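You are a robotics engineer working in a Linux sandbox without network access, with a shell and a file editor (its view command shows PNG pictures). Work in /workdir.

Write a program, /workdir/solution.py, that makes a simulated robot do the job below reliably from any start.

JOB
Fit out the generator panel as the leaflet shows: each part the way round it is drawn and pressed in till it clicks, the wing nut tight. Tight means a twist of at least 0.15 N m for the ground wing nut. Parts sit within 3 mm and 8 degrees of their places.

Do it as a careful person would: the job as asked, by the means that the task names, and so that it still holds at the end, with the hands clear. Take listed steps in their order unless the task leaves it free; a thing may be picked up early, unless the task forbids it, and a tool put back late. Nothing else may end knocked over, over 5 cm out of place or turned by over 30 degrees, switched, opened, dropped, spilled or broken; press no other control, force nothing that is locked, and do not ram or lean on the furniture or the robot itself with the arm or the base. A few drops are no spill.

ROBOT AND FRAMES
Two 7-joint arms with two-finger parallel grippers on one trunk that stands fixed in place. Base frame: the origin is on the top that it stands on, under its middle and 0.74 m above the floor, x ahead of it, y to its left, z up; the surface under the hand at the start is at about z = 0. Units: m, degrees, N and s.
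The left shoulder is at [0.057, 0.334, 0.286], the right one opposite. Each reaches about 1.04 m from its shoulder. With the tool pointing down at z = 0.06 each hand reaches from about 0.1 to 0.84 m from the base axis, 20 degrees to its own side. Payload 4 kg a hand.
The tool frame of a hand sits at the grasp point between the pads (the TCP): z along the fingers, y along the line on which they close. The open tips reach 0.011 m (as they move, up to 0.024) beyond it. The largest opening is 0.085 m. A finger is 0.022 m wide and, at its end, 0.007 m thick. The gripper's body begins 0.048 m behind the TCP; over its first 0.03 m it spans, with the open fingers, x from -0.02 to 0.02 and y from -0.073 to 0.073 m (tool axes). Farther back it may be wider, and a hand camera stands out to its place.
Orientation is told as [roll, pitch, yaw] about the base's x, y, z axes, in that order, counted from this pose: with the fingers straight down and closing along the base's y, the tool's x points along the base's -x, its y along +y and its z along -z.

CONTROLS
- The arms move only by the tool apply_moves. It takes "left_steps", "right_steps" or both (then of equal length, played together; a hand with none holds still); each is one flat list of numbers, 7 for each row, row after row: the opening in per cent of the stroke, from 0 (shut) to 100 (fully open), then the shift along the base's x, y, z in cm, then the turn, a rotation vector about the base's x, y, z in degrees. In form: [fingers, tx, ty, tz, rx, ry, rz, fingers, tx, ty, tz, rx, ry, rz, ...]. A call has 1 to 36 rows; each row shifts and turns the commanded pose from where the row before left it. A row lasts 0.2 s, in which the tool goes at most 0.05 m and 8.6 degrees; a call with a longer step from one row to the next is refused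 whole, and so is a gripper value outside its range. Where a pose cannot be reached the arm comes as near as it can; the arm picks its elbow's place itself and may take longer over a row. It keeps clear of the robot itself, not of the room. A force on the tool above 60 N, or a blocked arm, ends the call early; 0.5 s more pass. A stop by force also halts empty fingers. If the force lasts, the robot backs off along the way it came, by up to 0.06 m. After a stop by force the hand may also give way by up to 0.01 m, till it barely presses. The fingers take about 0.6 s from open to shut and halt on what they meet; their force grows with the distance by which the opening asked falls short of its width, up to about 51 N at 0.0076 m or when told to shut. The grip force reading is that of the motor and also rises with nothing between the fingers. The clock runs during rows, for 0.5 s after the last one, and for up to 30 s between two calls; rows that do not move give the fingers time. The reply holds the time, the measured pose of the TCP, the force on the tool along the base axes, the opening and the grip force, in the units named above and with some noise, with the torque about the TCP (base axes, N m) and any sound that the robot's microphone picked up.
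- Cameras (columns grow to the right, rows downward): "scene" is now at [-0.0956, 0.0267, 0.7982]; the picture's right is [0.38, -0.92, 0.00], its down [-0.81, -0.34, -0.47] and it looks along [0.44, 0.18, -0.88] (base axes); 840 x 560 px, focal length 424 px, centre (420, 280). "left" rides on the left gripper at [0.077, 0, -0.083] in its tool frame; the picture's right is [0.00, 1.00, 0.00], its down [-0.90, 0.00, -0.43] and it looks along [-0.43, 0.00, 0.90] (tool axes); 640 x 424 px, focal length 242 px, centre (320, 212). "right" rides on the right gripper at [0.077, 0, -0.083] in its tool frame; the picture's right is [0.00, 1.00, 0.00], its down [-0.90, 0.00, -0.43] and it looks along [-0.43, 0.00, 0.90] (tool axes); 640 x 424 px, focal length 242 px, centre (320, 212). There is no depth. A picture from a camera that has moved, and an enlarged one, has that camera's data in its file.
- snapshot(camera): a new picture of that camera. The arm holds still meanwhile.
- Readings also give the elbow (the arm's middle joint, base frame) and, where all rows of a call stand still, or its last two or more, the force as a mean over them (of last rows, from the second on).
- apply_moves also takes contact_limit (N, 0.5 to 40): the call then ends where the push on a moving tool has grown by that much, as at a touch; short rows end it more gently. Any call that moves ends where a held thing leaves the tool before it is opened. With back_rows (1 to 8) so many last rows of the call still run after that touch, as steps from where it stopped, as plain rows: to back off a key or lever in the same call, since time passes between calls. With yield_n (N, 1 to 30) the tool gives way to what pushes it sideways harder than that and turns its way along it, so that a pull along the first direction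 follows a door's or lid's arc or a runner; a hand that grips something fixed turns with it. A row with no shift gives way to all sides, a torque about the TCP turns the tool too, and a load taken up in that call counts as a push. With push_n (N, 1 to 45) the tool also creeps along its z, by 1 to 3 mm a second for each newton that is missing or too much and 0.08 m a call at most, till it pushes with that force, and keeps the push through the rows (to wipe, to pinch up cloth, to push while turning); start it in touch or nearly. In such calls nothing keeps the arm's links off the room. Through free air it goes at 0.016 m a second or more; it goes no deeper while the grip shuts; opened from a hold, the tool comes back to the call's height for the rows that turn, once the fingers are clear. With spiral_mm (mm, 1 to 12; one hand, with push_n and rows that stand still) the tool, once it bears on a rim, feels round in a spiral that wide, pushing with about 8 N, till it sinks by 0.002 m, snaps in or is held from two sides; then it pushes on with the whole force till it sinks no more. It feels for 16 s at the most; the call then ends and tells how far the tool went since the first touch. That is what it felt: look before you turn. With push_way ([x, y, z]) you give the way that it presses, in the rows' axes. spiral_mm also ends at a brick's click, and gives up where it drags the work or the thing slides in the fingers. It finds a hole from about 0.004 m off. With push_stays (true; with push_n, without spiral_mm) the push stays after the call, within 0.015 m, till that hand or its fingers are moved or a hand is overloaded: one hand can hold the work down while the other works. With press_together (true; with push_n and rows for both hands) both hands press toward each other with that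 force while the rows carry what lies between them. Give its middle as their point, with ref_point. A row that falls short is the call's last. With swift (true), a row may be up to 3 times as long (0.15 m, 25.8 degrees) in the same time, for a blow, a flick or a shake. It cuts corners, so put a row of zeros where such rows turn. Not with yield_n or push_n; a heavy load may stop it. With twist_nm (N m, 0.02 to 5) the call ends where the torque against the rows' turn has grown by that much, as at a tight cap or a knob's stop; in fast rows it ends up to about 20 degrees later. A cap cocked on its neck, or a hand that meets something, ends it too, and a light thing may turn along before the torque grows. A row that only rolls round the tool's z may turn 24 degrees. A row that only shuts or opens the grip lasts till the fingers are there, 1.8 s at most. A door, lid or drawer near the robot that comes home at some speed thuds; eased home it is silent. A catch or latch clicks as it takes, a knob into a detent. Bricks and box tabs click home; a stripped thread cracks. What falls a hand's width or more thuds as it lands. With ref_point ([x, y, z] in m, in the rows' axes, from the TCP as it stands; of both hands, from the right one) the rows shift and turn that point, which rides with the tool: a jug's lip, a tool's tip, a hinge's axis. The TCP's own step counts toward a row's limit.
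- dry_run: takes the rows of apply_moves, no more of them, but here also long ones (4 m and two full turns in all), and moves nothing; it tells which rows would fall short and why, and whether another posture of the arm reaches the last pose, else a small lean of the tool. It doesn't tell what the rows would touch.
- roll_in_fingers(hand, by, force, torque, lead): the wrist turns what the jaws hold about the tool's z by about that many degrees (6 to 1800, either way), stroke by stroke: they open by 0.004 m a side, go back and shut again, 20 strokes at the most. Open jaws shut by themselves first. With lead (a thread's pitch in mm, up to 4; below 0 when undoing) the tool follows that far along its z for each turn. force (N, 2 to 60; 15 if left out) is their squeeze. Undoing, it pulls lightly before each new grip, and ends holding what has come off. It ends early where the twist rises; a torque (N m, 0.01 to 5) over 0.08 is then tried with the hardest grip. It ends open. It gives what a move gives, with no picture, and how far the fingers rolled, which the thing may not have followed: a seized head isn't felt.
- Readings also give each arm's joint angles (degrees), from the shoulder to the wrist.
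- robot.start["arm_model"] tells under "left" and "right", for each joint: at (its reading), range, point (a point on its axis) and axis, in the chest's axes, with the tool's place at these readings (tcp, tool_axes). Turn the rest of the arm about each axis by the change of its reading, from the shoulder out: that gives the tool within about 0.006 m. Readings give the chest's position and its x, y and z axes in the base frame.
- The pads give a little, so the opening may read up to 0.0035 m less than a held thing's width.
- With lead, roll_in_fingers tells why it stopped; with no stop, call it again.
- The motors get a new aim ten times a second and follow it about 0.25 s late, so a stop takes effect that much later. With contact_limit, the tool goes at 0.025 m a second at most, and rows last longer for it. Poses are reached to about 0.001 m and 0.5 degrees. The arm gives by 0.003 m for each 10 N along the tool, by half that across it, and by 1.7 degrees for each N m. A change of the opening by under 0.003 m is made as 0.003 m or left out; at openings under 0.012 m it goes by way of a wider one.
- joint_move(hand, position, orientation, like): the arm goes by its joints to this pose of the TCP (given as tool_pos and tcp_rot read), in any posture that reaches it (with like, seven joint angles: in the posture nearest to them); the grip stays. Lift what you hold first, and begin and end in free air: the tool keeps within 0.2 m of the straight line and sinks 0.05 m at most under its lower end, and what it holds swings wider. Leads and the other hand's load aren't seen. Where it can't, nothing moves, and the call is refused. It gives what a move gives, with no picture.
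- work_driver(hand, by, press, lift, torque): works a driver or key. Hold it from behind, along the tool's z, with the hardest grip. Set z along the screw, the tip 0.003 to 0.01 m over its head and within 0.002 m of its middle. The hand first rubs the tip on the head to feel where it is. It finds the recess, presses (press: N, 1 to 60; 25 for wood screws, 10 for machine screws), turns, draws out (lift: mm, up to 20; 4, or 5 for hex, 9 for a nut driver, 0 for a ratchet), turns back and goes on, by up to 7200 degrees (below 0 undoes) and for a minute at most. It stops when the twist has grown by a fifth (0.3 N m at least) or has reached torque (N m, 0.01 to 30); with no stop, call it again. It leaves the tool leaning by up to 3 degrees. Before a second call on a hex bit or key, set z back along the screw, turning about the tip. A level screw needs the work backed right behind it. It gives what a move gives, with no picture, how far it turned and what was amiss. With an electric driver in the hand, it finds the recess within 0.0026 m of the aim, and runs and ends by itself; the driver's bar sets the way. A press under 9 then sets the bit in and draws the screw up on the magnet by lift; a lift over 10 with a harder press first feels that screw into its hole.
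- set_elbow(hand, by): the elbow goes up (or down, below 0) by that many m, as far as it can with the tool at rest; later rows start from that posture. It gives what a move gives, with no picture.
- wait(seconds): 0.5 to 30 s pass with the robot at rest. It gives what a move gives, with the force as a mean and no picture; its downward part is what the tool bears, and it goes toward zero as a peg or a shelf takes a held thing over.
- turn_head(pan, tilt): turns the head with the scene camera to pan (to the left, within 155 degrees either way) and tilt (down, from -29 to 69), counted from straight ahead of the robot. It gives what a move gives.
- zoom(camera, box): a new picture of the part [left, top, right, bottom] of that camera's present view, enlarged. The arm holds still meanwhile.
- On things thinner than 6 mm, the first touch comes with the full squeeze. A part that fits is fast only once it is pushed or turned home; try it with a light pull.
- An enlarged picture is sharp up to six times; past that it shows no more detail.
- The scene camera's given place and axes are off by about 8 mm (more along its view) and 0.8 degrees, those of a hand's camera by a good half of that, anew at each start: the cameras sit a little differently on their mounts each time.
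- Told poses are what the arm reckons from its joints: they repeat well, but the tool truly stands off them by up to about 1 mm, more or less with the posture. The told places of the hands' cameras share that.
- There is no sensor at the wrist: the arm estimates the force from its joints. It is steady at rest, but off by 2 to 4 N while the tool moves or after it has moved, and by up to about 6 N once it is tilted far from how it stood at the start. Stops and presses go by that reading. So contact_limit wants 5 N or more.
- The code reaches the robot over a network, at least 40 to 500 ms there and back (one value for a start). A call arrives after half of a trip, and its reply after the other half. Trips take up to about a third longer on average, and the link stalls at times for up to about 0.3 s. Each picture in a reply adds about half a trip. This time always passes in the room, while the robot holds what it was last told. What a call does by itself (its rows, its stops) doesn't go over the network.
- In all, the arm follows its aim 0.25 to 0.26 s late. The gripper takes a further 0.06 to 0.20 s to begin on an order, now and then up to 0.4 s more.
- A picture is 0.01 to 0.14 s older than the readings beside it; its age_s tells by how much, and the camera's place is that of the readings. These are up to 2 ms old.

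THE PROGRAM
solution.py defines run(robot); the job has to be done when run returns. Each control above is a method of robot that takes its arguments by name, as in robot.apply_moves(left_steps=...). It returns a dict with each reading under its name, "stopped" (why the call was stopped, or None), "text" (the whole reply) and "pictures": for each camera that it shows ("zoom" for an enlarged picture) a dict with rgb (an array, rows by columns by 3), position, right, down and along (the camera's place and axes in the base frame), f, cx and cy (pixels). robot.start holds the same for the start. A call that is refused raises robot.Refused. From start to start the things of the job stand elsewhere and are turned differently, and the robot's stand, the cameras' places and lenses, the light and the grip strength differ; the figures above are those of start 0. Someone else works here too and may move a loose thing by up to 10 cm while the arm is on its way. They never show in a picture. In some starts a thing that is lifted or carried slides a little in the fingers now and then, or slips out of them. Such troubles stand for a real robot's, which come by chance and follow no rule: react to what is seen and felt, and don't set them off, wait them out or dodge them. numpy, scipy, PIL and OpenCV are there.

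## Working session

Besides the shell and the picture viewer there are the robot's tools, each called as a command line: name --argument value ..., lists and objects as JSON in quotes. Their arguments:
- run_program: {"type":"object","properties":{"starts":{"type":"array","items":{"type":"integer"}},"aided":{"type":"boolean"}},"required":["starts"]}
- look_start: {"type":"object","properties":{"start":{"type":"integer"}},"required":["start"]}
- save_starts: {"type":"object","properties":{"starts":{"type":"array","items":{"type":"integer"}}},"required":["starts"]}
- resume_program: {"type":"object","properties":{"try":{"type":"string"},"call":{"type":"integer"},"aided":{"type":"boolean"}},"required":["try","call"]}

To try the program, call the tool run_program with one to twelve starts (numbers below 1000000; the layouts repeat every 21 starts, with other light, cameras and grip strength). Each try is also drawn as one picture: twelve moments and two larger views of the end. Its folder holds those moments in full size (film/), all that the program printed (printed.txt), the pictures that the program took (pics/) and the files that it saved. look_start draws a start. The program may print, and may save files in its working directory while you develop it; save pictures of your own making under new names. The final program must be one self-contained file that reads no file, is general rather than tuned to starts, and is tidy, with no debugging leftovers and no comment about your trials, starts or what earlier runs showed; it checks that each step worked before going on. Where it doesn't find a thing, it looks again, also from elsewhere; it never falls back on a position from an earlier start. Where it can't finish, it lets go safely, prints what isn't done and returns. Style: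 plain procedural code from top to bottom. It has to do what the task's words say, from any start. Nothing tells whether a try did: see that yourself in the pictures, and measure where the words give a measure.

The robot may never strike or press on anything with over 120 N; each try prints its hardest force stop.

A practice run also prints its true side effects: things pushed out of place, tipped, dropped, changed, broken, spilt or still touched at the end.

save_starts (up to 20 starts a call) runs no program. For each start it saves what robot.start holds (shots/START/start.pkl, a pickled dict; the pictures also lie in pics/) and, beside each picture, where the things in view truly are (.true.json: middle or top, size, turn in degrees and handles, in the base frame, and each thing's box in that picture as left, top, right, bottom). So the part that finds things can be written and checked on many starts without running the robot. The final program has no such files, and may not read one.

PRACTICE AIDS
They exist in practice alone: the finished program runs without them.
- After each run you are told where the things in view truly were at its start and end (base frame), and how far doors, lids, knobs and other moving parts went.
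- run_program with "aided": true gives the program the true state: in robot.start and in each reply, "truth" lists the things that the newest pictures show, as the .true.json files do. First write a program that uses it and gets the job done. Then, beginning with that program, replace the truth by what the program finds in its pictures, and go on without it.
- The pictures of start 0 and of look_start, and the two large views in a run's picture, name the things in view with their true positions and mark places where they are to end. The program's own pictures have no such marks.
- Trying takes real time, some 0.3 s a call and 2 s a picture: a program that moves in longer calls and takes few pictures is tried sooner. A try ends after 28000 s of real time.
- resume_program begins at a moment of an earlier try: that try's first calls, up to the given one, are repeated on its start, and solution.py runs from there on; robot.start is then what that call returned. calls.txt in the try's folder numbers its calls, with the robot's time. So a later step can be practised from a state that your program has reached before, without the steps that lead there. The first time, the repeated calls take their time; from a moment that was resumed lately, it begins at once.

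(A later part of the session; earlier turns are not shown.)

```bash
cd /workdir; cat dev/src/i_work.py dev/src/z_run.py
```

```text
# ---------------------------------------------------------------- handling a part

def held_pose(cell, part):
    return tool_of(cell, part["hand"]) @ part["in_hand"]


def grips(cell, hand, width):
    return width - 5 * MM < gap_of(cell, hand) < width + 2.5 * MM


def still_held(cell, part):
    """Whether the part is still between the fingers.  If it is not, it counts as missing from now on."""
    if part["state"] == "held":
        part["pose"] = held_pose(cell, part)
        if not grips(cell, part["hand"], part["width"]):
            play(cell, part["hand"], still(4))
        if gap_of(cell, part["hand"]) < 3 * MM:
            forget(cell, part)
    return part["state"] == "held"


def come_down(cell, plan):
    """Lower the open fingers from above a part to the planned pose.  Tells whether they met nothing on the way."""
    hand, target = plan["hand"], plan["part"]["pose"] @ plan["grasp"]
    set_fingers(cell, hand, plan["width"] + SLACK)
    glide(cell, hand, shift(0, 0, 45 * MM) @ target)
    return glide(cell, hand, target, 5 * MM, contact_limit=10)


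def pick_up(cell, plan):
    """Come down on a part, grip it and lift it.  Tells whether it came along."""
    hand, part, width = plan["hand"], plan["part"], plan["width"]
    if come_down(cell, plan):
        set_fingers(cell, hand, 0)
        if grips(cell, hand, width):
            part.update(state="held", hand=hand, width=width, grasp=plan["grasp"], in_hand=inverse(plan["grasp"]))
        else:
            set_fingers(cell, hand, width + SLACK)
    if part["state"] != "held":
        cell["failed"][hand].append(plan["joints"])
    above = shift(0, 0, HOVER) @ part["pose"] @ plan["grasp"]
    if not glide(cell, hand, above):
        glide(cell, hand, above)
    return still_held(cell, part)


def push_along(cell, plan):
    """Come down beside a part and push it along the table."""
    hand, part, way = plan["hand"], plan["part"], unit(plan["push"])
    if come_down(cell, plan):
        start = tool_of(cell, hand)
        glide(cell, hand, shift(*plan["push"] + 8 * MM * way) @ start, 4 * MM, contact_limit=10)
        glide(cell, hand, shift(*-8 * MM * way) @ tool_of(cell, hand))
        part["pose"] = shift(*(tool_of(cell, hand) - start)[:2, 3], 0) @ part["pose"]
    cell["failed"][hand].append(plan["joints"])
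    lift(cell, hand, HOVER)


def bring(cell, part, stage):
    """Carry a held part to above the easiest of a stage's goals.  Returns that goal, or None."""
    hand = part["hand"]
    for _ in range(4):
        costs, joints = (values[:, 0] for values in
                         grasp_costs(cell, hand, part, stage["goals"], part["width"], part["grasp"][None], stage["turns"]))
        costs += stage["onward"] + length(joints - joints_of(cell, hand)) / 200
        goal, joints = stage["goals"][costs.argmin()], joints[costs.argmin()]
        if np.isinf(costs.min()):
            break
        arrived = travel(cell, hand, shift(0, 0, HOVER) @ goal @ part["grasp"], joints)
        if not still_held(cell, part):
            break
        if arrived:
            return goal
    return None


def measure_in_hand(cell, part, view):
    """Note how the part sits between the fingers.  Tells whether the view shows that."""
    shape, tool = KINDS[part["name"]], tool_of(cell, part["hand"])
    fingers = finger_pieces(tool, gap_of(cell, part["hand"]), 0.5 * MM)
    pose, met = fit(shape, held_pose(cell, part), view, [1.5, 0.8, 1, 0, 1.5, 1], tool[:3, :3], fingers)
    slid, better = fit(shape, held_pose(cell, part), view, [5, 1, 5, 0, 10, 3], tool[:3, :3], fingers)
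    if better > met + 0.1:
        pose, met = fit(shape, slid, view, [1.5, 0.8, 1.5, 0, 2, 1], tool[:3, :3], fingers)
    if met > 0.5:
        part.update(pose=pose, in_hand=inverse(tool) @ pose)
    return met > 0.5


def let_go(cell, part, pose, state):
    set_fingers(cell, part["hand"], part["width"] + SLACK)
    part.update(pose=pose, state=state)


def set_down(cell, part, stage):
    """Stand a held part on the table in one of a stage's poses.  Tells whether that was done."""
    hand = part["hand"]
    goal = bring(cell, part, stage)
    if goal is None:
        return False
    measure_in_hand(cell, part, look(cell, hand, around(middle_of(part), 0.04)))
    target = goal @ inverse(part["in_hand"])
    glide(cell, hand, shift(0, 0, 35 * MM) @ target)
    glide(cell, hand, target, 3 * MM, contact_limit=7)
    if still_held(cell, part):
        let_go(cell, part, part["pose"], "loose")
    lift(cell, hand, HOVER)
    return part["state"] == "loose"


def put_aside(cell, part, step):
    """Get a held part out of the hand and onto the table: on a clear spot if one can be reached."""
    spots = free_spots(cell, [part["hand"]], part, step)
    for rest in KINDS[part["name"]]["rests"]:
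        if still_held(cell, part):
            set_down(cell, part, table_stage(spots, part["name"], rest))
    if still_held(cell, part):
        glide(cell, part["hand"], shift(0, 0, -part["pose"][2, 3]) @ tool_of(cell, part["hand"]), 5 * MM, contact_limit=7)
        let_go(cell, part, held_pose(cell, part), "loose")
        lift(cell, part["hand"], HOVER)


def fetch(cell, step):
    """Get a part for the step into a hand that can fit it.  Returns the part, or None."""
    name, seen = step[0], None
    for _ in range(20):
        if not loose_parts(cell, name):
            search(cell, [name], cell["last seen"].get(name, cell["panel"][:3, 3]))
        plan = plan_step(cell, step)
        if plan is None:
            return None
        hand, part = plan["hand"], plan["part"]
        hover, tool = shift(0, 0, HOVER) @ part["pose"] @ plan["grasp"], tool_of(cell, hand)
        if part is not seen or length((hover - tool)[:3, 3]) > 0.025 or length(rotation_between(tool, hover)) > 15:
            set_fingers(cell, hand, plan["width"] + SLACK)
            seen = review(cell, hand, part) if travel(cell, hand, hover, plan["joints"]) else None
            continue
        seen = None
        if "push" in plan:
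            push_along(cell, plan)
        elif pick_up(cell, plan):
            if plan["stage"]["last"]:
                return part
            if not set_down(cell, part, plan["stage"]) and part["state"] == "held":
                put_aside(cell, part, step)
    return None


# ---------------------------------------------------------------- fitting a part

def press(cell, hand, force, rows, **options):
    """Push straight down with so many newtons.  Returns the tool's pose under that push."""
    play(cell, hand, still(rows), push_n=force, push_way=[0, 0, -1], **options)
    return tool_of(cell, hand)


def ease_off(cell, hand):
    """Take most of the push off the tool."""
    play(cell, hand, [0.3 * MM * max(cell["readings"][f"{hand}_contact_force"][2], 0) * np.eye(6)[2]])


def aim(cell, part, goal):
    """Measure the held part and the holes round its seat in one view.  Returns the seat as this hand sees it."""
    hand = part["hand"]
    view = look(cell, hand, np.vstack([around(middle_of(part), 0.035), carry(goal, layer(circle(130), 0) * MM)]))
    measure_in_hand(cell, part, view)
    screens = [*screens_over_plate(cell, hand), placed(KINDS[part["name"]]["hull"], part["pose"], 1 * MM)]
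    plate, met = fit(RIMS, cell["panel"], view, [1, 1, 0.3, 0, 0, 0.15], screens=screens)
    shown = RIMS["span"][outline_points(RIMS, plate, view, screens)].sum()
    return plate @ inverse(cell["panel"]) @ goal if met > 0.6 and shown > 25 * MM else goal


def set_in(cell, part, step, seat):
    """Lower the held part into its hole or over the stud, feeling for it if need be.  Tells whether it went in."""
    hand, name = part["hand"], part["name"]
    entry = KINDS[name]["depth"] or STUD_HEIGHT - step[1][2] * MM
    deep_enough = {NUT: 8.5 * MM, COLLAR: 3 * MM}.get(name, entry - 5 * MM)
    target = seat @ inverse(part["in_hand"])
    glide(cell, hand, shift(0, 0, entry + 20 * MM) @ target)
    glide(cell, hand, shift(0, 0, entry + 3 * MM) @ target, 4 * MM, contact_limit=8)
    for options in ({}, dict(spiral_mm=3)):
        if not still_held(cell, part):
            return False
        height = press(cell, hand, 8, 4 + int(entry / (3 * MM)), **options)[2, 3] - target[2, 3]
        if deep_enough < height < entry - 3 * MM:
            height = press(cell, hand, 14, 6)[2, 3] - target[2, 3]
        ease_off(cell, hand)
        if height < deep_enough:
            return still_held(cell, part)
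    return False


def has_clicked(cell):
    """Whether the part in work was heard to click home, and not to pop out again."""
    return cell["heard"].count("snap") > cell["heard"].count("pop")


def press_home(cell, hand):
    """Press down, harder each time, until a click is heard."""
    for force in (20, 32, 45):
        if not has_clicked(cell):
            press(cell, hand, force, 7)
    ease_off(cell, hand)


def press_with_fingertips(cell, part, beyond):
    """Press a part that stands in its hole on the top of its flange, either side of any knob.

    If the usual push doesn't do, the hand goes on by so much beyond it."""
    hand, shape = part["hand"], KINDS[part["name"]]
    axes = tool_of(cell, hand)[:3, :3]
    gap = max(shape["knob"] @ np.abs(part["grasp"][:2, 1]) + 2.5 * MM, part["width"] - 16 * MM)
    lowest = [-PAD_HALF_WIDTH * np.clip(axes[2, 0] / 0.1, -1, 1), 0, tip_reach(gap)]
    target = frame(axes, carry(part["pose"], shape["height"] * Z) - axes @ lowest)
    set_fingers(cell, hand, gap)
    glide(cell, hand, shift(0, 0, 25 * MM) @ target)
    glide(cell, hand, shift(0, 0, 2 * MM) @ target, 3 * MM, contact_limit=8)
    press_home(cell, hand)
    if beyond and not has_clicked(cell):
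        press(cell, hand, 45, 7)
        play(cell, hand, [*[-beyond / 4 * np.eye(6)[2]] * 4, *still(2)])
    glide(cell, hand, shift(0, 0, HOVER) @ target)


def sits_right(cell, part):
    """Whether the hand's camera shows the part where it was left."""
    shape, hand = KINDS[part["name"]], part["hand"]
    view = look(cell, hand, around(middle_of(part), 0.04))
    pose, met = fit(shape, part["pose"], view, [2, 2, 1, 0.5, 0.5, 2], screens=screens_over_plate(cell, hand, part))
    return met > 0.42 and length((pose - part["pose"])[:3, 3]) < 5 * MM


def twist_of(cell, hand):
    """The torque against a clockwise turn, as a mean of several readings."""
    return np.mean([ask(cell, "wait", seconds=0.5)[f"{hand}_wrist_torque"][2] for _ in range(5)])


def comes_tight(cell, hand):
    """Turn the nut on by a few degrees at a time.  Tells whether the twist rose well past what counts as tight."""
    slack = np.clip(twist_of(cell, hand), -0.1, 0.08)
    for _ in range(8):
        play(cell, hand, [[0, 0, 0, 0, 0, -3], *still(1)])
        if twist_of(cell, hand) - slack > 0.28:
            return True
    return False


def tighten(cell, part, seat):
    """Run the nut down the stud by half turns, with a fresh grip for each.  Tells whether it came tight."""
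    hand, start = part["hand"], shift(0, 0, THREAD_PITCH / 2) @ seat @ part["grasp"]

    def turned():
        local = inverse(start) @ tool_of(cell, hand)
        return (np.degrees(np.arctan2(local[1, 0], local[0, 0])) + 60) % 360 - 60
    for _ in range(22):
        set_fingers(cell, hand, 47 * MM)
        if turned() > 10:
            play(cell, hand, [[0, 0, 0, 0, 0, turned() / 10]] * 10)
        glide(cell, hand, start)
        set_fingers(cell, hand, 0)
        if not 10 * MM < gap_of(cell, hand) < 36 * MM:
            return False
        for _ in range(5):
            rows = round((180 - turned()) / 7.5)
            if rows < 1 or not play(cell, hand, [[0, 0, -THREAD_PITCH / 48, 0, 0, -7.5]] * rows, twist_nm=0.27)["stopped"]:
                break
            if comes_tight(cell, hand):
                part["pose"] = seat @ turn(Z, -turned())
                return True
    return False


def fit_held_part(cell, part, step):
    """Take a held part to its seat and make it fast there.  Tells whether that worked."""
    hand, name = part["hand"], part["name"]
    goal = bring(cell, part, seat_stage(cell, step))
    cell["heard"] = ""
    for _ in range(3):
        if goal is None or not still_held(cell, part):
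            return False
        seat = aim(cell, part, goal)
        if set_in(cell, part, step, seat):
            break
        glide(cell, hand, shift(0, 0, HOVER) @ goal @ part["grasp"])
    else:
        return False
    part["pose"] = seat
    clicks = KINDS[name]["depth"] > 0
    tight = name == NUT and tighten(cell, part, seat)
    if clicks:
        press_home(cell, hand)
    let_go(cell, part, part["pose"], "fitted")
    lift(cell, hand, HOVER)
    if not (sits_right(cell, part) or tight or has_clicked(cell)):
        forget(cell, part)
        return False
    for beyond in (0, 2 * MM, 3.5 * MM):
        if clicks and not has_clicked(cell):
            press_with_fingertips(cell, part, beyond)
    return tight or has_clicked(cell) or name == COLLAR


def do_step(cell, step):
    """Fit one part, with several tries.  Tells whether it is fitted."""
    cell["failed"] = {hand: [] for hand in HANDS}
    for _ in range(6):
        part = fetch(cell, step)
        if part is None:
            return False
        if fit_held_part(cell, part, step):
            return True
        if part["state"] == "fitted":
            return False
        if part["state"] == "held":
            put_aside(cell, part, step)
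    return False


# ---------------------------------------------------------------- the job

def new_cell(robot):
    """What the program knows of the robot and the room; all that follows adds to it."""
    start = robot.start
    return {"robot": robot, "readings": dict(start), "heard": "", "arms": {hand: arm_of(start, hand) for hand in HANDS},
            "openings": dict.fromkeys(HANDS, WIDEST), "parked": {}, "parts": [], "last seen": {}, "sightings": [],
            "failed": {hand: [] for hand in HANDS}, "trail": {hand: [] for hand in HANDS}, "doubt": 10 * MM,
            "errors": {camera: np.zeros(6) for camera in start["pictures"]},
            "wide": {camera: view_of(picture, np.zeros(6)) for camera, picture in start["pictures"].items()}}


def run(robot):
    cell = new_cell(robot)
    if not (find_work(cell) and all(calibrate(cell, hand) for hand in HANDS)):
        print("Not done: the panel could not be found and measured, so nothing is fitted.")
        return
    cell["doubt"] = 1 * MM
    for hand in HANDS:
        park(cell, hand)
    sight_plate(cell, "scene")
    survey_room(cell, look(cell, "scene"))
    search(cell, list(KINDS), cell["panel"][:3, 3])

    for number, step in enumerate(STEPS):
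        if not do_step(cell, step):
            print("Not done:", ", ".join(name for name, _ in STEPS[number:]))
            break
    else:
        print("All parts are fitted.")
    for hand in HANDS:
        park(cell, hand)
```

```bash
cd /workdir; cat dev/src/c_fit.py dev/src/d_room.py dev/src/e_arms.py
```

```text
# ---------------------------------------------------------------- laying a model over a picture

def project(view, points):
    local = (np.asarray(points) - view["pose"][:3, 3]) @ view["pose"][:3, :3]
    return local[..., :2] / np.maximum(local[..., 2:], 1e-3) * view["f"] + view["centre"]


def point_under(view, pixels, height):
    """Where the rays through pixels come down to this height."""
    slopes = (np.asarray(pixels) - view["centre"]) / view["f"]
    rays = slopes @ view["pose"][:3, :2].T + view["pose"][:3, 2]
    return view["pose"][:3, 3] + rays * (height - view["pose"][2, 3]) / np.minimum(rays[..., 2:], -1e-3)


def in_picture(view, points, border=0):
    pixels = project(view, points)
    return ((pixels > border) & (pixels < np.array(view["image"].shape[1::-1]) - border)).all(-1)


def pixel_size(view, point):
    return np.maximum((point - view["pose"][:3, 3]) @ view["pose"][:3, 2], 0.02) / view["f"]


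def sample(image, pixels):
    """The image's values at an array (rows x columns x 2) of places."""
    return cv2.remap(image, (pixels - 0.5).astype(np.float32), None, cv2.INTER_LINEAR, borderMode=cv2.BORDER_REPLICATE)


def hidden_by(planes, eye, points):
    """Which points a convex piece hides from the eye."""
    outside = points @ planes[:, :3].T + planes[:, 3] + 0.05 * MM
    rate = unit(eye - points) @ planes[:, :3].T
    crossing = -outside / np.where(np.abs(rate) < 1e-9, 1e-9, rate)
    enter = np.where(rate <= -1e-9, crossing, 0).max(1)
    leave = np.minimum(np.where(rate > -1e-9, crossing, np.inf).min(1), length(eye - points))
    return leave > np.maximum(enter, 0)


def screened(screens, eye, points):
    """Which points any of these placed pieces hides from the eye."""
    hidden = np.zeros(len(points), bool)
    ways = unit(points - eye)
    for screen in screens:
        near = length(np.cross(ways, screen["middle"] - eye)) < screen["radius"]
        hidden[near] |= hidden_by(screen["planes"], eye, points[near])
    return hidden


def outline_points(shape, pose, view, screens=()):
    """Indices of the model's edge points that show as an outline or a marking in this view."""
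    eye = carry(inverse(pose), view["pose"][:3, 3])
    sight = eye - shape["points"]
    chosen = np.flatnonzero(((sight * shape["first"]).sum(1) > 0) != ((sight * shape["second"]).sum(1) > 0))
    for index, piece in enumerate(shape["pieces"]):
        if piece["planes"] is not None:
            chosen = chosen[(shape["owner"][chosen] == index) | ~hidden_by(piece["planes"], eye, shape["points"][chosen])]
    points = carry(pose, shape["points"][chosen])
    return chosen[in_picture(view, points, 4) & ~screened(screens, view["pose"][:3, 3], points)]


def seen_spans(shape, pose, view, chosen):
    """The length of outline that each of these points stands for, as foreshortened in the view."""
    sight = unit(carry(inverse(pose), view["pose"][:3, 3]) - shape["points"][chosen])
    return shape["span"][chosen] * length(np.cross(sight, shape["along"][chosen]))


def edge_profiles(shape, pose, view, chosen, reach):
    """Search the picture across each outline point, from reach pixels inside to as far outside.

    Returns the points' pixels, the outward directions, how clear an edge (0 to 1) lies at each
    step, and where exactly it lies."""
    points = carry(pose, shape["points"][chosen])
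    pixels = project(view, points)
    along, outward = (unit(project(view, points + 0.1 * MM * shape[way][chosen] @ pose[:3, :3].T) - pixels)
                      for way in ("along", "outward"))
    across = along[:, ::-1] * [1, -1]
    across *= np.where((across * outward).sum(1) < 0, -1, 1)[:, None]
    steps = np.arange(-reach - 2, reach + 3)
    line = pixels[:, None] + steps[:, None] * across[:, None]
    profile = sum(sample(view["image"], line + side * along[:, None]) for side in (-2, -1, 0, 1, 2)) / 5
    change = profile[:, 2:] - profile[:, :-2]
    slope = length(change)
    before, peak, after = slope[:, :-2], slope[:, 1:-1], slope[:, 2:]
    contrast = peak / np.sqrt(profile[:, 2:-2].mean(2) + 20)
    clear = np.where((peak >= before) & (peak > after), contrast ** 2 / (contrast ** 2 + 1), 0)
    clear *= 0.8 + 0.2 * np.minimum(contrast / 6, 1)
    clear[shape["darker"][chosen, None] * change[:, 1:-1].sum(2) < 0] *= 0.2
    exactly = steps[2:-2] + np.clip(0.5 * (before - after) / np.minimum(before - 2 * peak + after, -1e-3), -0.5, 0.5)
    return pixels, across, clear, exactly


def find_edges(shape, pose, view, chosen, slack):
    """The picture's edge next to each outline point: its place, its normal and how clear and near it is."""
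    pixels, across, clear, exactly = edge_profiles(shape, pose, view, chosen, int(3 * slack))
    worth = clear * np.exp(-0.5 * (exactly / slack) ** 2)
    best = np.arange(len(chosen)), worth.argmax(1)
    return pixels + exactly[best][:, None] * across, across, worth[best]


def outline_slopes(view, pivot, step, points, across):
    """How far each outline point moves outward in the picture for each of the six ways to nudge the pivot."""
    moved = [project(view, carry(nudged(pivot, step + one), points)) for one in [np.zeros(6), *1e-6 * np.eye(6)]]
    return ((moved[1:] - moved[0]) * across).sum(2).T * 1e6


def likeliest_step(clear, slopes, weights, centre, freedom, slack):
    """Try many steps at once and breed from the best: the step that lays most outline on clear edges."""
    random = np.random.default_rng(0)
    reach = clear.shape[1] // 2
    steps = np.vstack([np.zeros(6), centre + random.normal(size=(1500, 6)) * freedom])
    for width in np.geomspace(max(reach / 8, slack), slack, 5):
        taps = np.arange(-int(2 * width), int(2 * width) + 1)
        near = ndimage.grey_dilation(clear, structure=-0.25 * (taps[None] / width) ** 2)
        near[:, [0, -1]] = 0
        columns = np.clip(steps @ slopes.T + reach + 0.5, 0, 2 * reach).astype(int)
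        worth = near[np.arange(len(near)), columns] @ weights - 0.01 * (((steps - centre) / freedom) ** 2).sum(1)
        best = steps[np.argsort(-worth)[:40]]
        spread = inverse(slopes.T @ (slopes * weights[:, None]) / (0.6 * width) ** 2 + np.diag(4 / freedom ** 2))
        steps = np.vstack([best, np.repeat(best, 20, axis=0) + random.normal(size=(800, 6)) @ np.linalg.cholesky(spread).T])
    return best[0]


def fit(shape, pose, view, freedom, axes=np.eye(3), screens=()):
    """Move a model until its outline lies on the picture's edges.

    freedom tells how far off the pose may be along (mm) and about (degrees) the given axes.
    Returns the pose and the share of the outline that was met."""
    pivot = frame(axes, carry(pose, shape["middle"]))
    relative = inverse(pivot) @ pose
    freedom = np.maximum(freedom, 1e-3) * np.repeat([MM, np.radians(1)], 3)
    slack = max(1.0, 0.25 * MM / pixel_size(view, pivot[:3, 3]))
    step, met = np.zeros(6), 0.0
    for stage in range(7):
        chosen = outline_points(shape, pose, view, screens)
        if len(chosen) < 8:
            return pose, 0.0
        if stage < 2:
            chosen = chosen[::1 + len(chosen) // 250]
        found, across, worth = find_edges(shape, pose, view, chosen, slack)
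        points = carry(relative, shape["points"][chosen])
        slopes = outline_slopes(view, pivot, step, points, across)
        weights = seen_spans(shape, pose, view, chosen)
        weights /= weights.sum()
        met = worth @ weights
        if stage < 2:
            reach = int(np.clip(2.5 * np.percentile(length(slopes * freedom), 80), 3 * slack, 80))
            clear = edge_profiles(shape, pose, view, chosen, reach)[2]
            step = step + likeliest_step(clear, slopes, weights, -step, freedom, slack)
        elif stage < 6:
            miss = ((project(view, carry(pose, shape["points"][chosen])) - found) * across).sum(1)
            weights *= 60 * worth / slack ** 2
            step = step + np.linalg.solve(slopes.T @ (slopes * weights[:, None]) + np.diag(1 / freedom ** 2),
                                          -slopes.T @ (weights * miss) - step / freedom ** 2)
        pose = nudged(pivot, step) @ relative
    return pose, met


# ---------------------------------------------------------------- finding the panel, the wall and the leaflet

def view_of(picture, correction):
    axes = Rotation.from_matrix(np.c_[picture["right"], picture["down"], picture["along"]]).as_matrix()
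    told = frame(axes, picture["position"])
    return dict(told=told, pose=nudged(told, correction), f=picture["f"], centre=np.array([picture["cx"], picture["cy"]]),
                image=cv2.GaussianBlur(np.asarray(picture["rgb"], np.float32), (0, 0), 0.7))


def level_grid(middle, reach, step, height):
    x, y = np.meshgrid(*[np.arange(-reach, reach, step) + at for at in middle[:2]])
    return np.stack([x, y, np.full_like(x, height)], -1)


def yellowness(colours):
    return np.clip((colours[..., 1] - colours[..., 2]) / (colours.sum(-1) + 20) * 4, 0, 1)


def find_panel(view):
    """The pose of the middle of the plate's top, and the share of its outline that the view bears out."""
    step = 5 * MM
    grid = level_grid([0.2, 0], 1.0, step, PLATE_HEIGHT)
    yellow = yellowness(sample(view["image"], project(view, grid))) * in_picture(view, grid)
    matches = []
    for yaw in range(0, 180, 4):
        local = np.abs(carry(turn(Z, -yaw), level_grid([0, 0], 52 * step, step, 0)))[..., :2] / MM
        plate, beside = (local < [190, 80]).all(-1), (local < [250, 125]).all(-1) & (local > [215, 90]).any(-1)
        match = cv2.filter2D(yellow.astype(np.float32), -1, np.float32(plate / plate.sum() - beside / beside.sum()))
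        matches.append((match.max(), yaw, grid.reshape(-1, 3)[match.argmax()]))
    _, yaw, middle = max(matches, key=lambda match: match[0])
    fits = [fit(PLATE, shift(*middle) @ turn(Z, yaw + half) @ shift(along * MM, 0, 0), view, [10, 8, 6, 1, 1, 2])
            for half in (0, 180) for along in (-30, 0, 30)]
    pose, met = max(fits, key=lambda found: found[1])
    return levelled(pose, PLATE_HEIGHT), met


def levelled(pose, height):
    return shift(*pose[:2, 3], height) @ turn(Z, np.degrees(np.arctan2(pose[1, 0], pose[0, 0])))


def find_leaflet(view, panel):
    """The pose of the middle of the leaflet's foot, and the share of its outline that the view bears out."""
    white = np.log(view["image"].min(2) + 10)
    points, outward = LEAFLET_FACE["points"][::4], LEAFLET_FACE["outward"][::4]
    places = level_grid([0, 0.35], 0.4, 8 * MM, 0)[20:70].reshape(-1, 1, 3)
    matches = []
    for yaw in range(-24, 25, 3):
        inside, outside = (carry(levelled(panel, 0), places + carry(turn(Z, yaw), points + side * outward))
                           for side in (-7 * MM, 10 * MM))
        paler = sample(white, project(view, inside)) - sample(white, project(view, outside))
        match = (np.clip(paler, -0.2, 0.4) * in_picture(view, outside)).mean(1)
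        matches.append((match.max(), levelled(panel, 0) @ shift(*places[match.argmax(), 0]) @ turn(Z, yaw)))
    fits = [fit(LEAFLET_FACE, pose, view, [8, 8, 4, 0.5, 0.5, 2]) for _, pose in sorted(matches, key=lambda m: -m[0])[:3]]
    pose, met = max(fits, key=lambda found: found[1])
    return levelled(pose, 0), met


def find_wall(view, panel, leaflet):
    """How far behind the panel's middle the grey table meets the wooden wall, or None if that doesn't show."""
    grid = level_grid([0, 0.5], 0.8, 5 * MM, 0)[100:]
    points = carry(levelled(panel, 0), grid)
    hidden = screened([placed(LEAFLET, leaflet, 15 * MM)], view["pose"][:3, 3], points.reshape(-1, 3))
    seen = in_picture(view, points) & ~hidden.reshape(grid.shape[:2])
    wooden = yellowness(sample(view["image"], project(view, points))) > 0.35
    rise = ndimage.uniform_filter1d(((wooden[6:] * 1.0 - wooden[:-6]) * (seen[6:] & seen[:-6])).sum(1), 5)
    rows = np.flatnonzero((rise > max(15, 0.4 * rise.max())) & (rise == ndimage.maximum_filter1d(rise, 11)))
    return grid[rows[0] + 3, 0, 1] if len(rows) else None


def adjust_cameras(sightings, panel):
    """The panel's pose and each camera's error on its mount, from where the plate's rims showed in several views.

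    In each view the camera may also stand a little off, as an arm does from its readings."""
    cameras = ("scene", *HANDS)
    doubt = np.array([[6, 6, 12, 10, 10, 10], [3, 3, 5, 6, 6, 6], [3, 3, 5, 6, 6, 6]]) * MM

    def unpack(values):
        return panel @ shift(*values[:2], 0) @ turn(Z, np.degrees(values[2])), dict(zip(cameras, values[3:21].reshape(3, 6)))

    def misses(values):
        pose, errors = unpack(values)
        rows = [values[3:21] / doubt.ravel(), values[21:] / (0.4 * MM)]
        for (camera, told, points, rays), offset in zip(sightings, values[21:].reshape(-1, 3)):
            expected = unit(carry(inverse(shift(*offset) @ nudged(told, errors[camera])) @ pose, points))
            rows += [(expected - rays).ravel() / 0.001]
        return np.concatenate(rows)
    return unpack(least_squares(misses, np.zeros(21 + 3 * len(sightings)), x_scale=MM, loss="soft_l1", f_scale=2).x)


# ---------------------------------------------------------------- the arms and the room that they need

HANDS = ("left", "right")
POINTING_DOWN = np.diag([-1.0, 1, -1])
UPPER_ARM, FOREARM, WRIST_TO_TOOL = 0.4208, 0.3144, 0.3095
JOINT_SIGNS = {"left": np.array([-1, 1, 1, 1, 1, 1, 1]), "right": np.array([1, 1, -1, 1, -1, 1, -1])}
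SWIVELS = np.radians(np.arange(-84, 85, 12))
WIDEST = 85 * MM
CAMERA_MOUNT = frame(Rotation.from_matrix(np.c_[Y, [-0.9026, 0, -0.4305], [-0.4305, 0, 0.9026]]).as_matrix(),
                     [0.077, 0, -0.083])
MAST = [drum("any", 94, 0, 80, 1), solid("any", *[layer(oblong(200, 56, -22), z) for z in (75, 110)]),
        solid("any", layer(circle(36, corners=8), 100), layer(circle(90, -140, corners=8), 720)),
        solid("any", *[layer(circle(240, -150, corners=8), z) for z in (700, 900)])]


def arm_of(start, hand):
    """One arm's joint axes in the base frame, as they stand at the start's readings."""
    told = start["arm_model"][hand]
    chest = np.array(start["chest position"])
    points = np.array(told["point"]) + chest
    limits = np.array(told["range"], float)
    limits[4] = -120, 120  # so that the wrist is never turned right over
    return dict(at=np.array(told["at"]), limits=limits, points=points, axes=unit(told["axis"]),
                shoulder=np.array([*points[0, :2], points[1, 2]]), signs=JOINT_SIGNS[hand],
                tool=frame(Rotation.from_matrix(np.transpose(told["tool_axes"])).as_matrix(), told["tcp"] + chest))


def forward(arm, joints):
    """The tool's poses for rows of joint angles, with the places and axes of the joints."""
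    pose = np.tile(np.eye(4), (len(joints), 1, 1))
    places, axes = [], []
    for point, axis, angles in zip(arm["points"], arm["axes"], np.radians(joints - arm["at"]).T):
        places.append(pose[:, :3, :3] @ point + pose[:, :3, 3])
        axes.append(pose[:, :3, :3] @ axis)
        link = np.tile(np.eye(4), (len(joints), 1, 1))
        link[:, :3, :3] = Rotation.from_rotvec(angles[:, None] * axis).as_matrix()
        link[:, :3, 3] = point - link[:, :3, :3] @ point
        pose = pose @ link
    return pose @ arm["tool"], np.stack(places, 1), np.stack(axes, 1)


def ball_joint(rotations):
    return np.stack([np.arctan2(rotations[..., 1, 2], rotations[..., 0, 2]), np.arccos(np.clip(rotations[..., 2, 2], -1, 1)),
                     np.arctan2(rotations[..., 2, 1], -rotations[..., 2, 0])], -1)


def postures(arm, tools):
    """For each tool pose, joint angles for every swivel of the elbow and either bend of the wrist.

    The arm is taken to have a ball joint at its shoulder and its wrist.  Returns the angles, the
    elbows' places and how many degrees each posture has to spare (below zero where it can't be had)."""
    wrists = tools[:, None, :3, 3] - WRIST_TO_TOOL * tools[:, None, :3, 2]
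    span = length(wrists - arm["shoulder"])[..., None]
    line = (wrists - arm["shoulder"]) / span
    along = np.minimum((UPPER_ARM ** 2 - FOREARM ** 2 + span ** 2) / (2 * span), UPPER_ARM - 1e-4)
    up = unit(Z - line * line[..., 2:])
    aside = np.cos(SWIVELS)[:, None] * up + np.sin(SWIVELS)[:, None] * np.cross(line, up)
    elbows = arm["shoulder"] + along * line + np.sqrt(UPPER_ARM ** 2 - along ** 2) * aside
    upper, lower = unit(elbows - arm["shoulder"]), unit(wrists - elbows)
    hinge = unit(np.cross(upper, lower))
    upper_axes, lower_axes = (np.stack([np.cross(hinge, link), hinge, link], -1) for link in (upper, lower))
    bend = np.arccos(np.clip((upper * lower).sum(-1, keepdims=True), -1, 1))
    wrist = ball_joint(lower_axes.swapaxes(-1, -2) @ tools[:, None, :3, :3] * [-1, -1, 1])
    joints = np.concatenate([np.concatenate([ball_joint(upper_axes), bend, way], -1)
                             for way in (wrist, wrist * [1, -1, 1] + [np.pi, 0, np.pi])], 1)
    joints = (np.degrees(joints) * arm["signs"] + 180) % 360 - 180
    spare = np.minimum(joints - arm["limits"][:, 0], arm["limits"][:, 1] - joints) - [8, 0, 8, 0, 8, 0, 8]
    spare = np.minimum(spare.min(-1), np.minimum(joints[..., 3] - 16, np.abs(joints[..., 5]) - 6))
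    return joints, np.tile(elbows, (1, 2, 1)), np.where(span[..., 0] < UPPER_ARM + FOREARM, spare, -1)


def exact_joints(arm, tool, joints):
    """The joint angles nearest to the given ones that put the real arm's tool at this pose."""
    for _ in range(4):
        (reached,), (places,), (axes,) = forward(arm, joints[None])
        slopes = np.hstack([np.cross(axes, reached[:3, 3] - places), axes]).T
        miss = np.r_[tool[:3, 3] - reached[:3, 3], np.radians(rotation_between(reached, tool))]
        joints = joints + np.degrees(slopes.T @ np.linalg.solve(slopes @ slopes.T + 1e-5 * np.eye(6), miss))
    return joints


def tip_reach(gap):
    """How far the fingertips stand beyond the tool's origin at this opening."""
    return np.interp(gap, [0, 0.0206, 0.0427, 0.064, 0.085], [0.024, 0.0243, 0.0222, 0.0183, 0.0111])


def hand_balls(gap):
    """Balls (x, y, z, radius) in the tool's frame that make up the hand; the pads are marked by their corners."""
    inner, tip = gap / 2 / MM, tip_reach(gap) / MM
    knuckle = np.array([57 + inner / 6, -63 - inner / 2])
    ankle = np.array([inner + 24, tip - 52])
    balls = [[0, y, -68, 23] for y in (-20, 20)] + [[0, 0, z, 44] for z in (-105, -135, -170, -205, -240, -275)]
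    balls += [[83, 0, -98, 22], [62, 0, -154, 22], [-42, 0, -100, 24], [0, 0, -310, 58]]
    for side in (1, -1):
        balls += [[x * 11, side * (inner + out), tip - back, 0] for x in (-1, 0, 1) for out, back in ((0, 0), (7, 0), (7, 14))]
        balls += [[x * 8, side * (inner + 14), tip - back, 0] for x in (-1, 1) for back in (7, 18, 30)]
        balls += [[x * 7, side * y, z, 12] for x in (-1, 1)
                  for y, z in ((inner + 11, tip - 43), ankle, (ankle + knuckle) / 2, knuckle)]
        balls += [[62, side * 28, -154, 22]]
    return np.array(balls) * MM


def link_balls(shoulder, elbows, wrists):
    """Balls along the upper arm and the forearm."""
    shares = np.linspace(0.25, 1, 6)[:, None]
    elbows, wrists = elbows[..., None, :], wrists[..., None, :]
    middles = np.concatenate([shoulder + shares * (elbows - shoulder), elbows + (shares - 0.1) * (wrists - elbows)], -2)
    return np.concatenate([middles, np.full_like(middles[..., :1], 0.06)], -1)


def carry_balls(tools, balls):
    middles = balls[:, :3] @ tools[:, :3, :3].swapaxes(1, 2) + tools[:, None, :3, 3]
    return np.concatenate([middles, np.broadcast_to(balls[:, 3:], (*middles.shape[:2], 1))], -1)
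```

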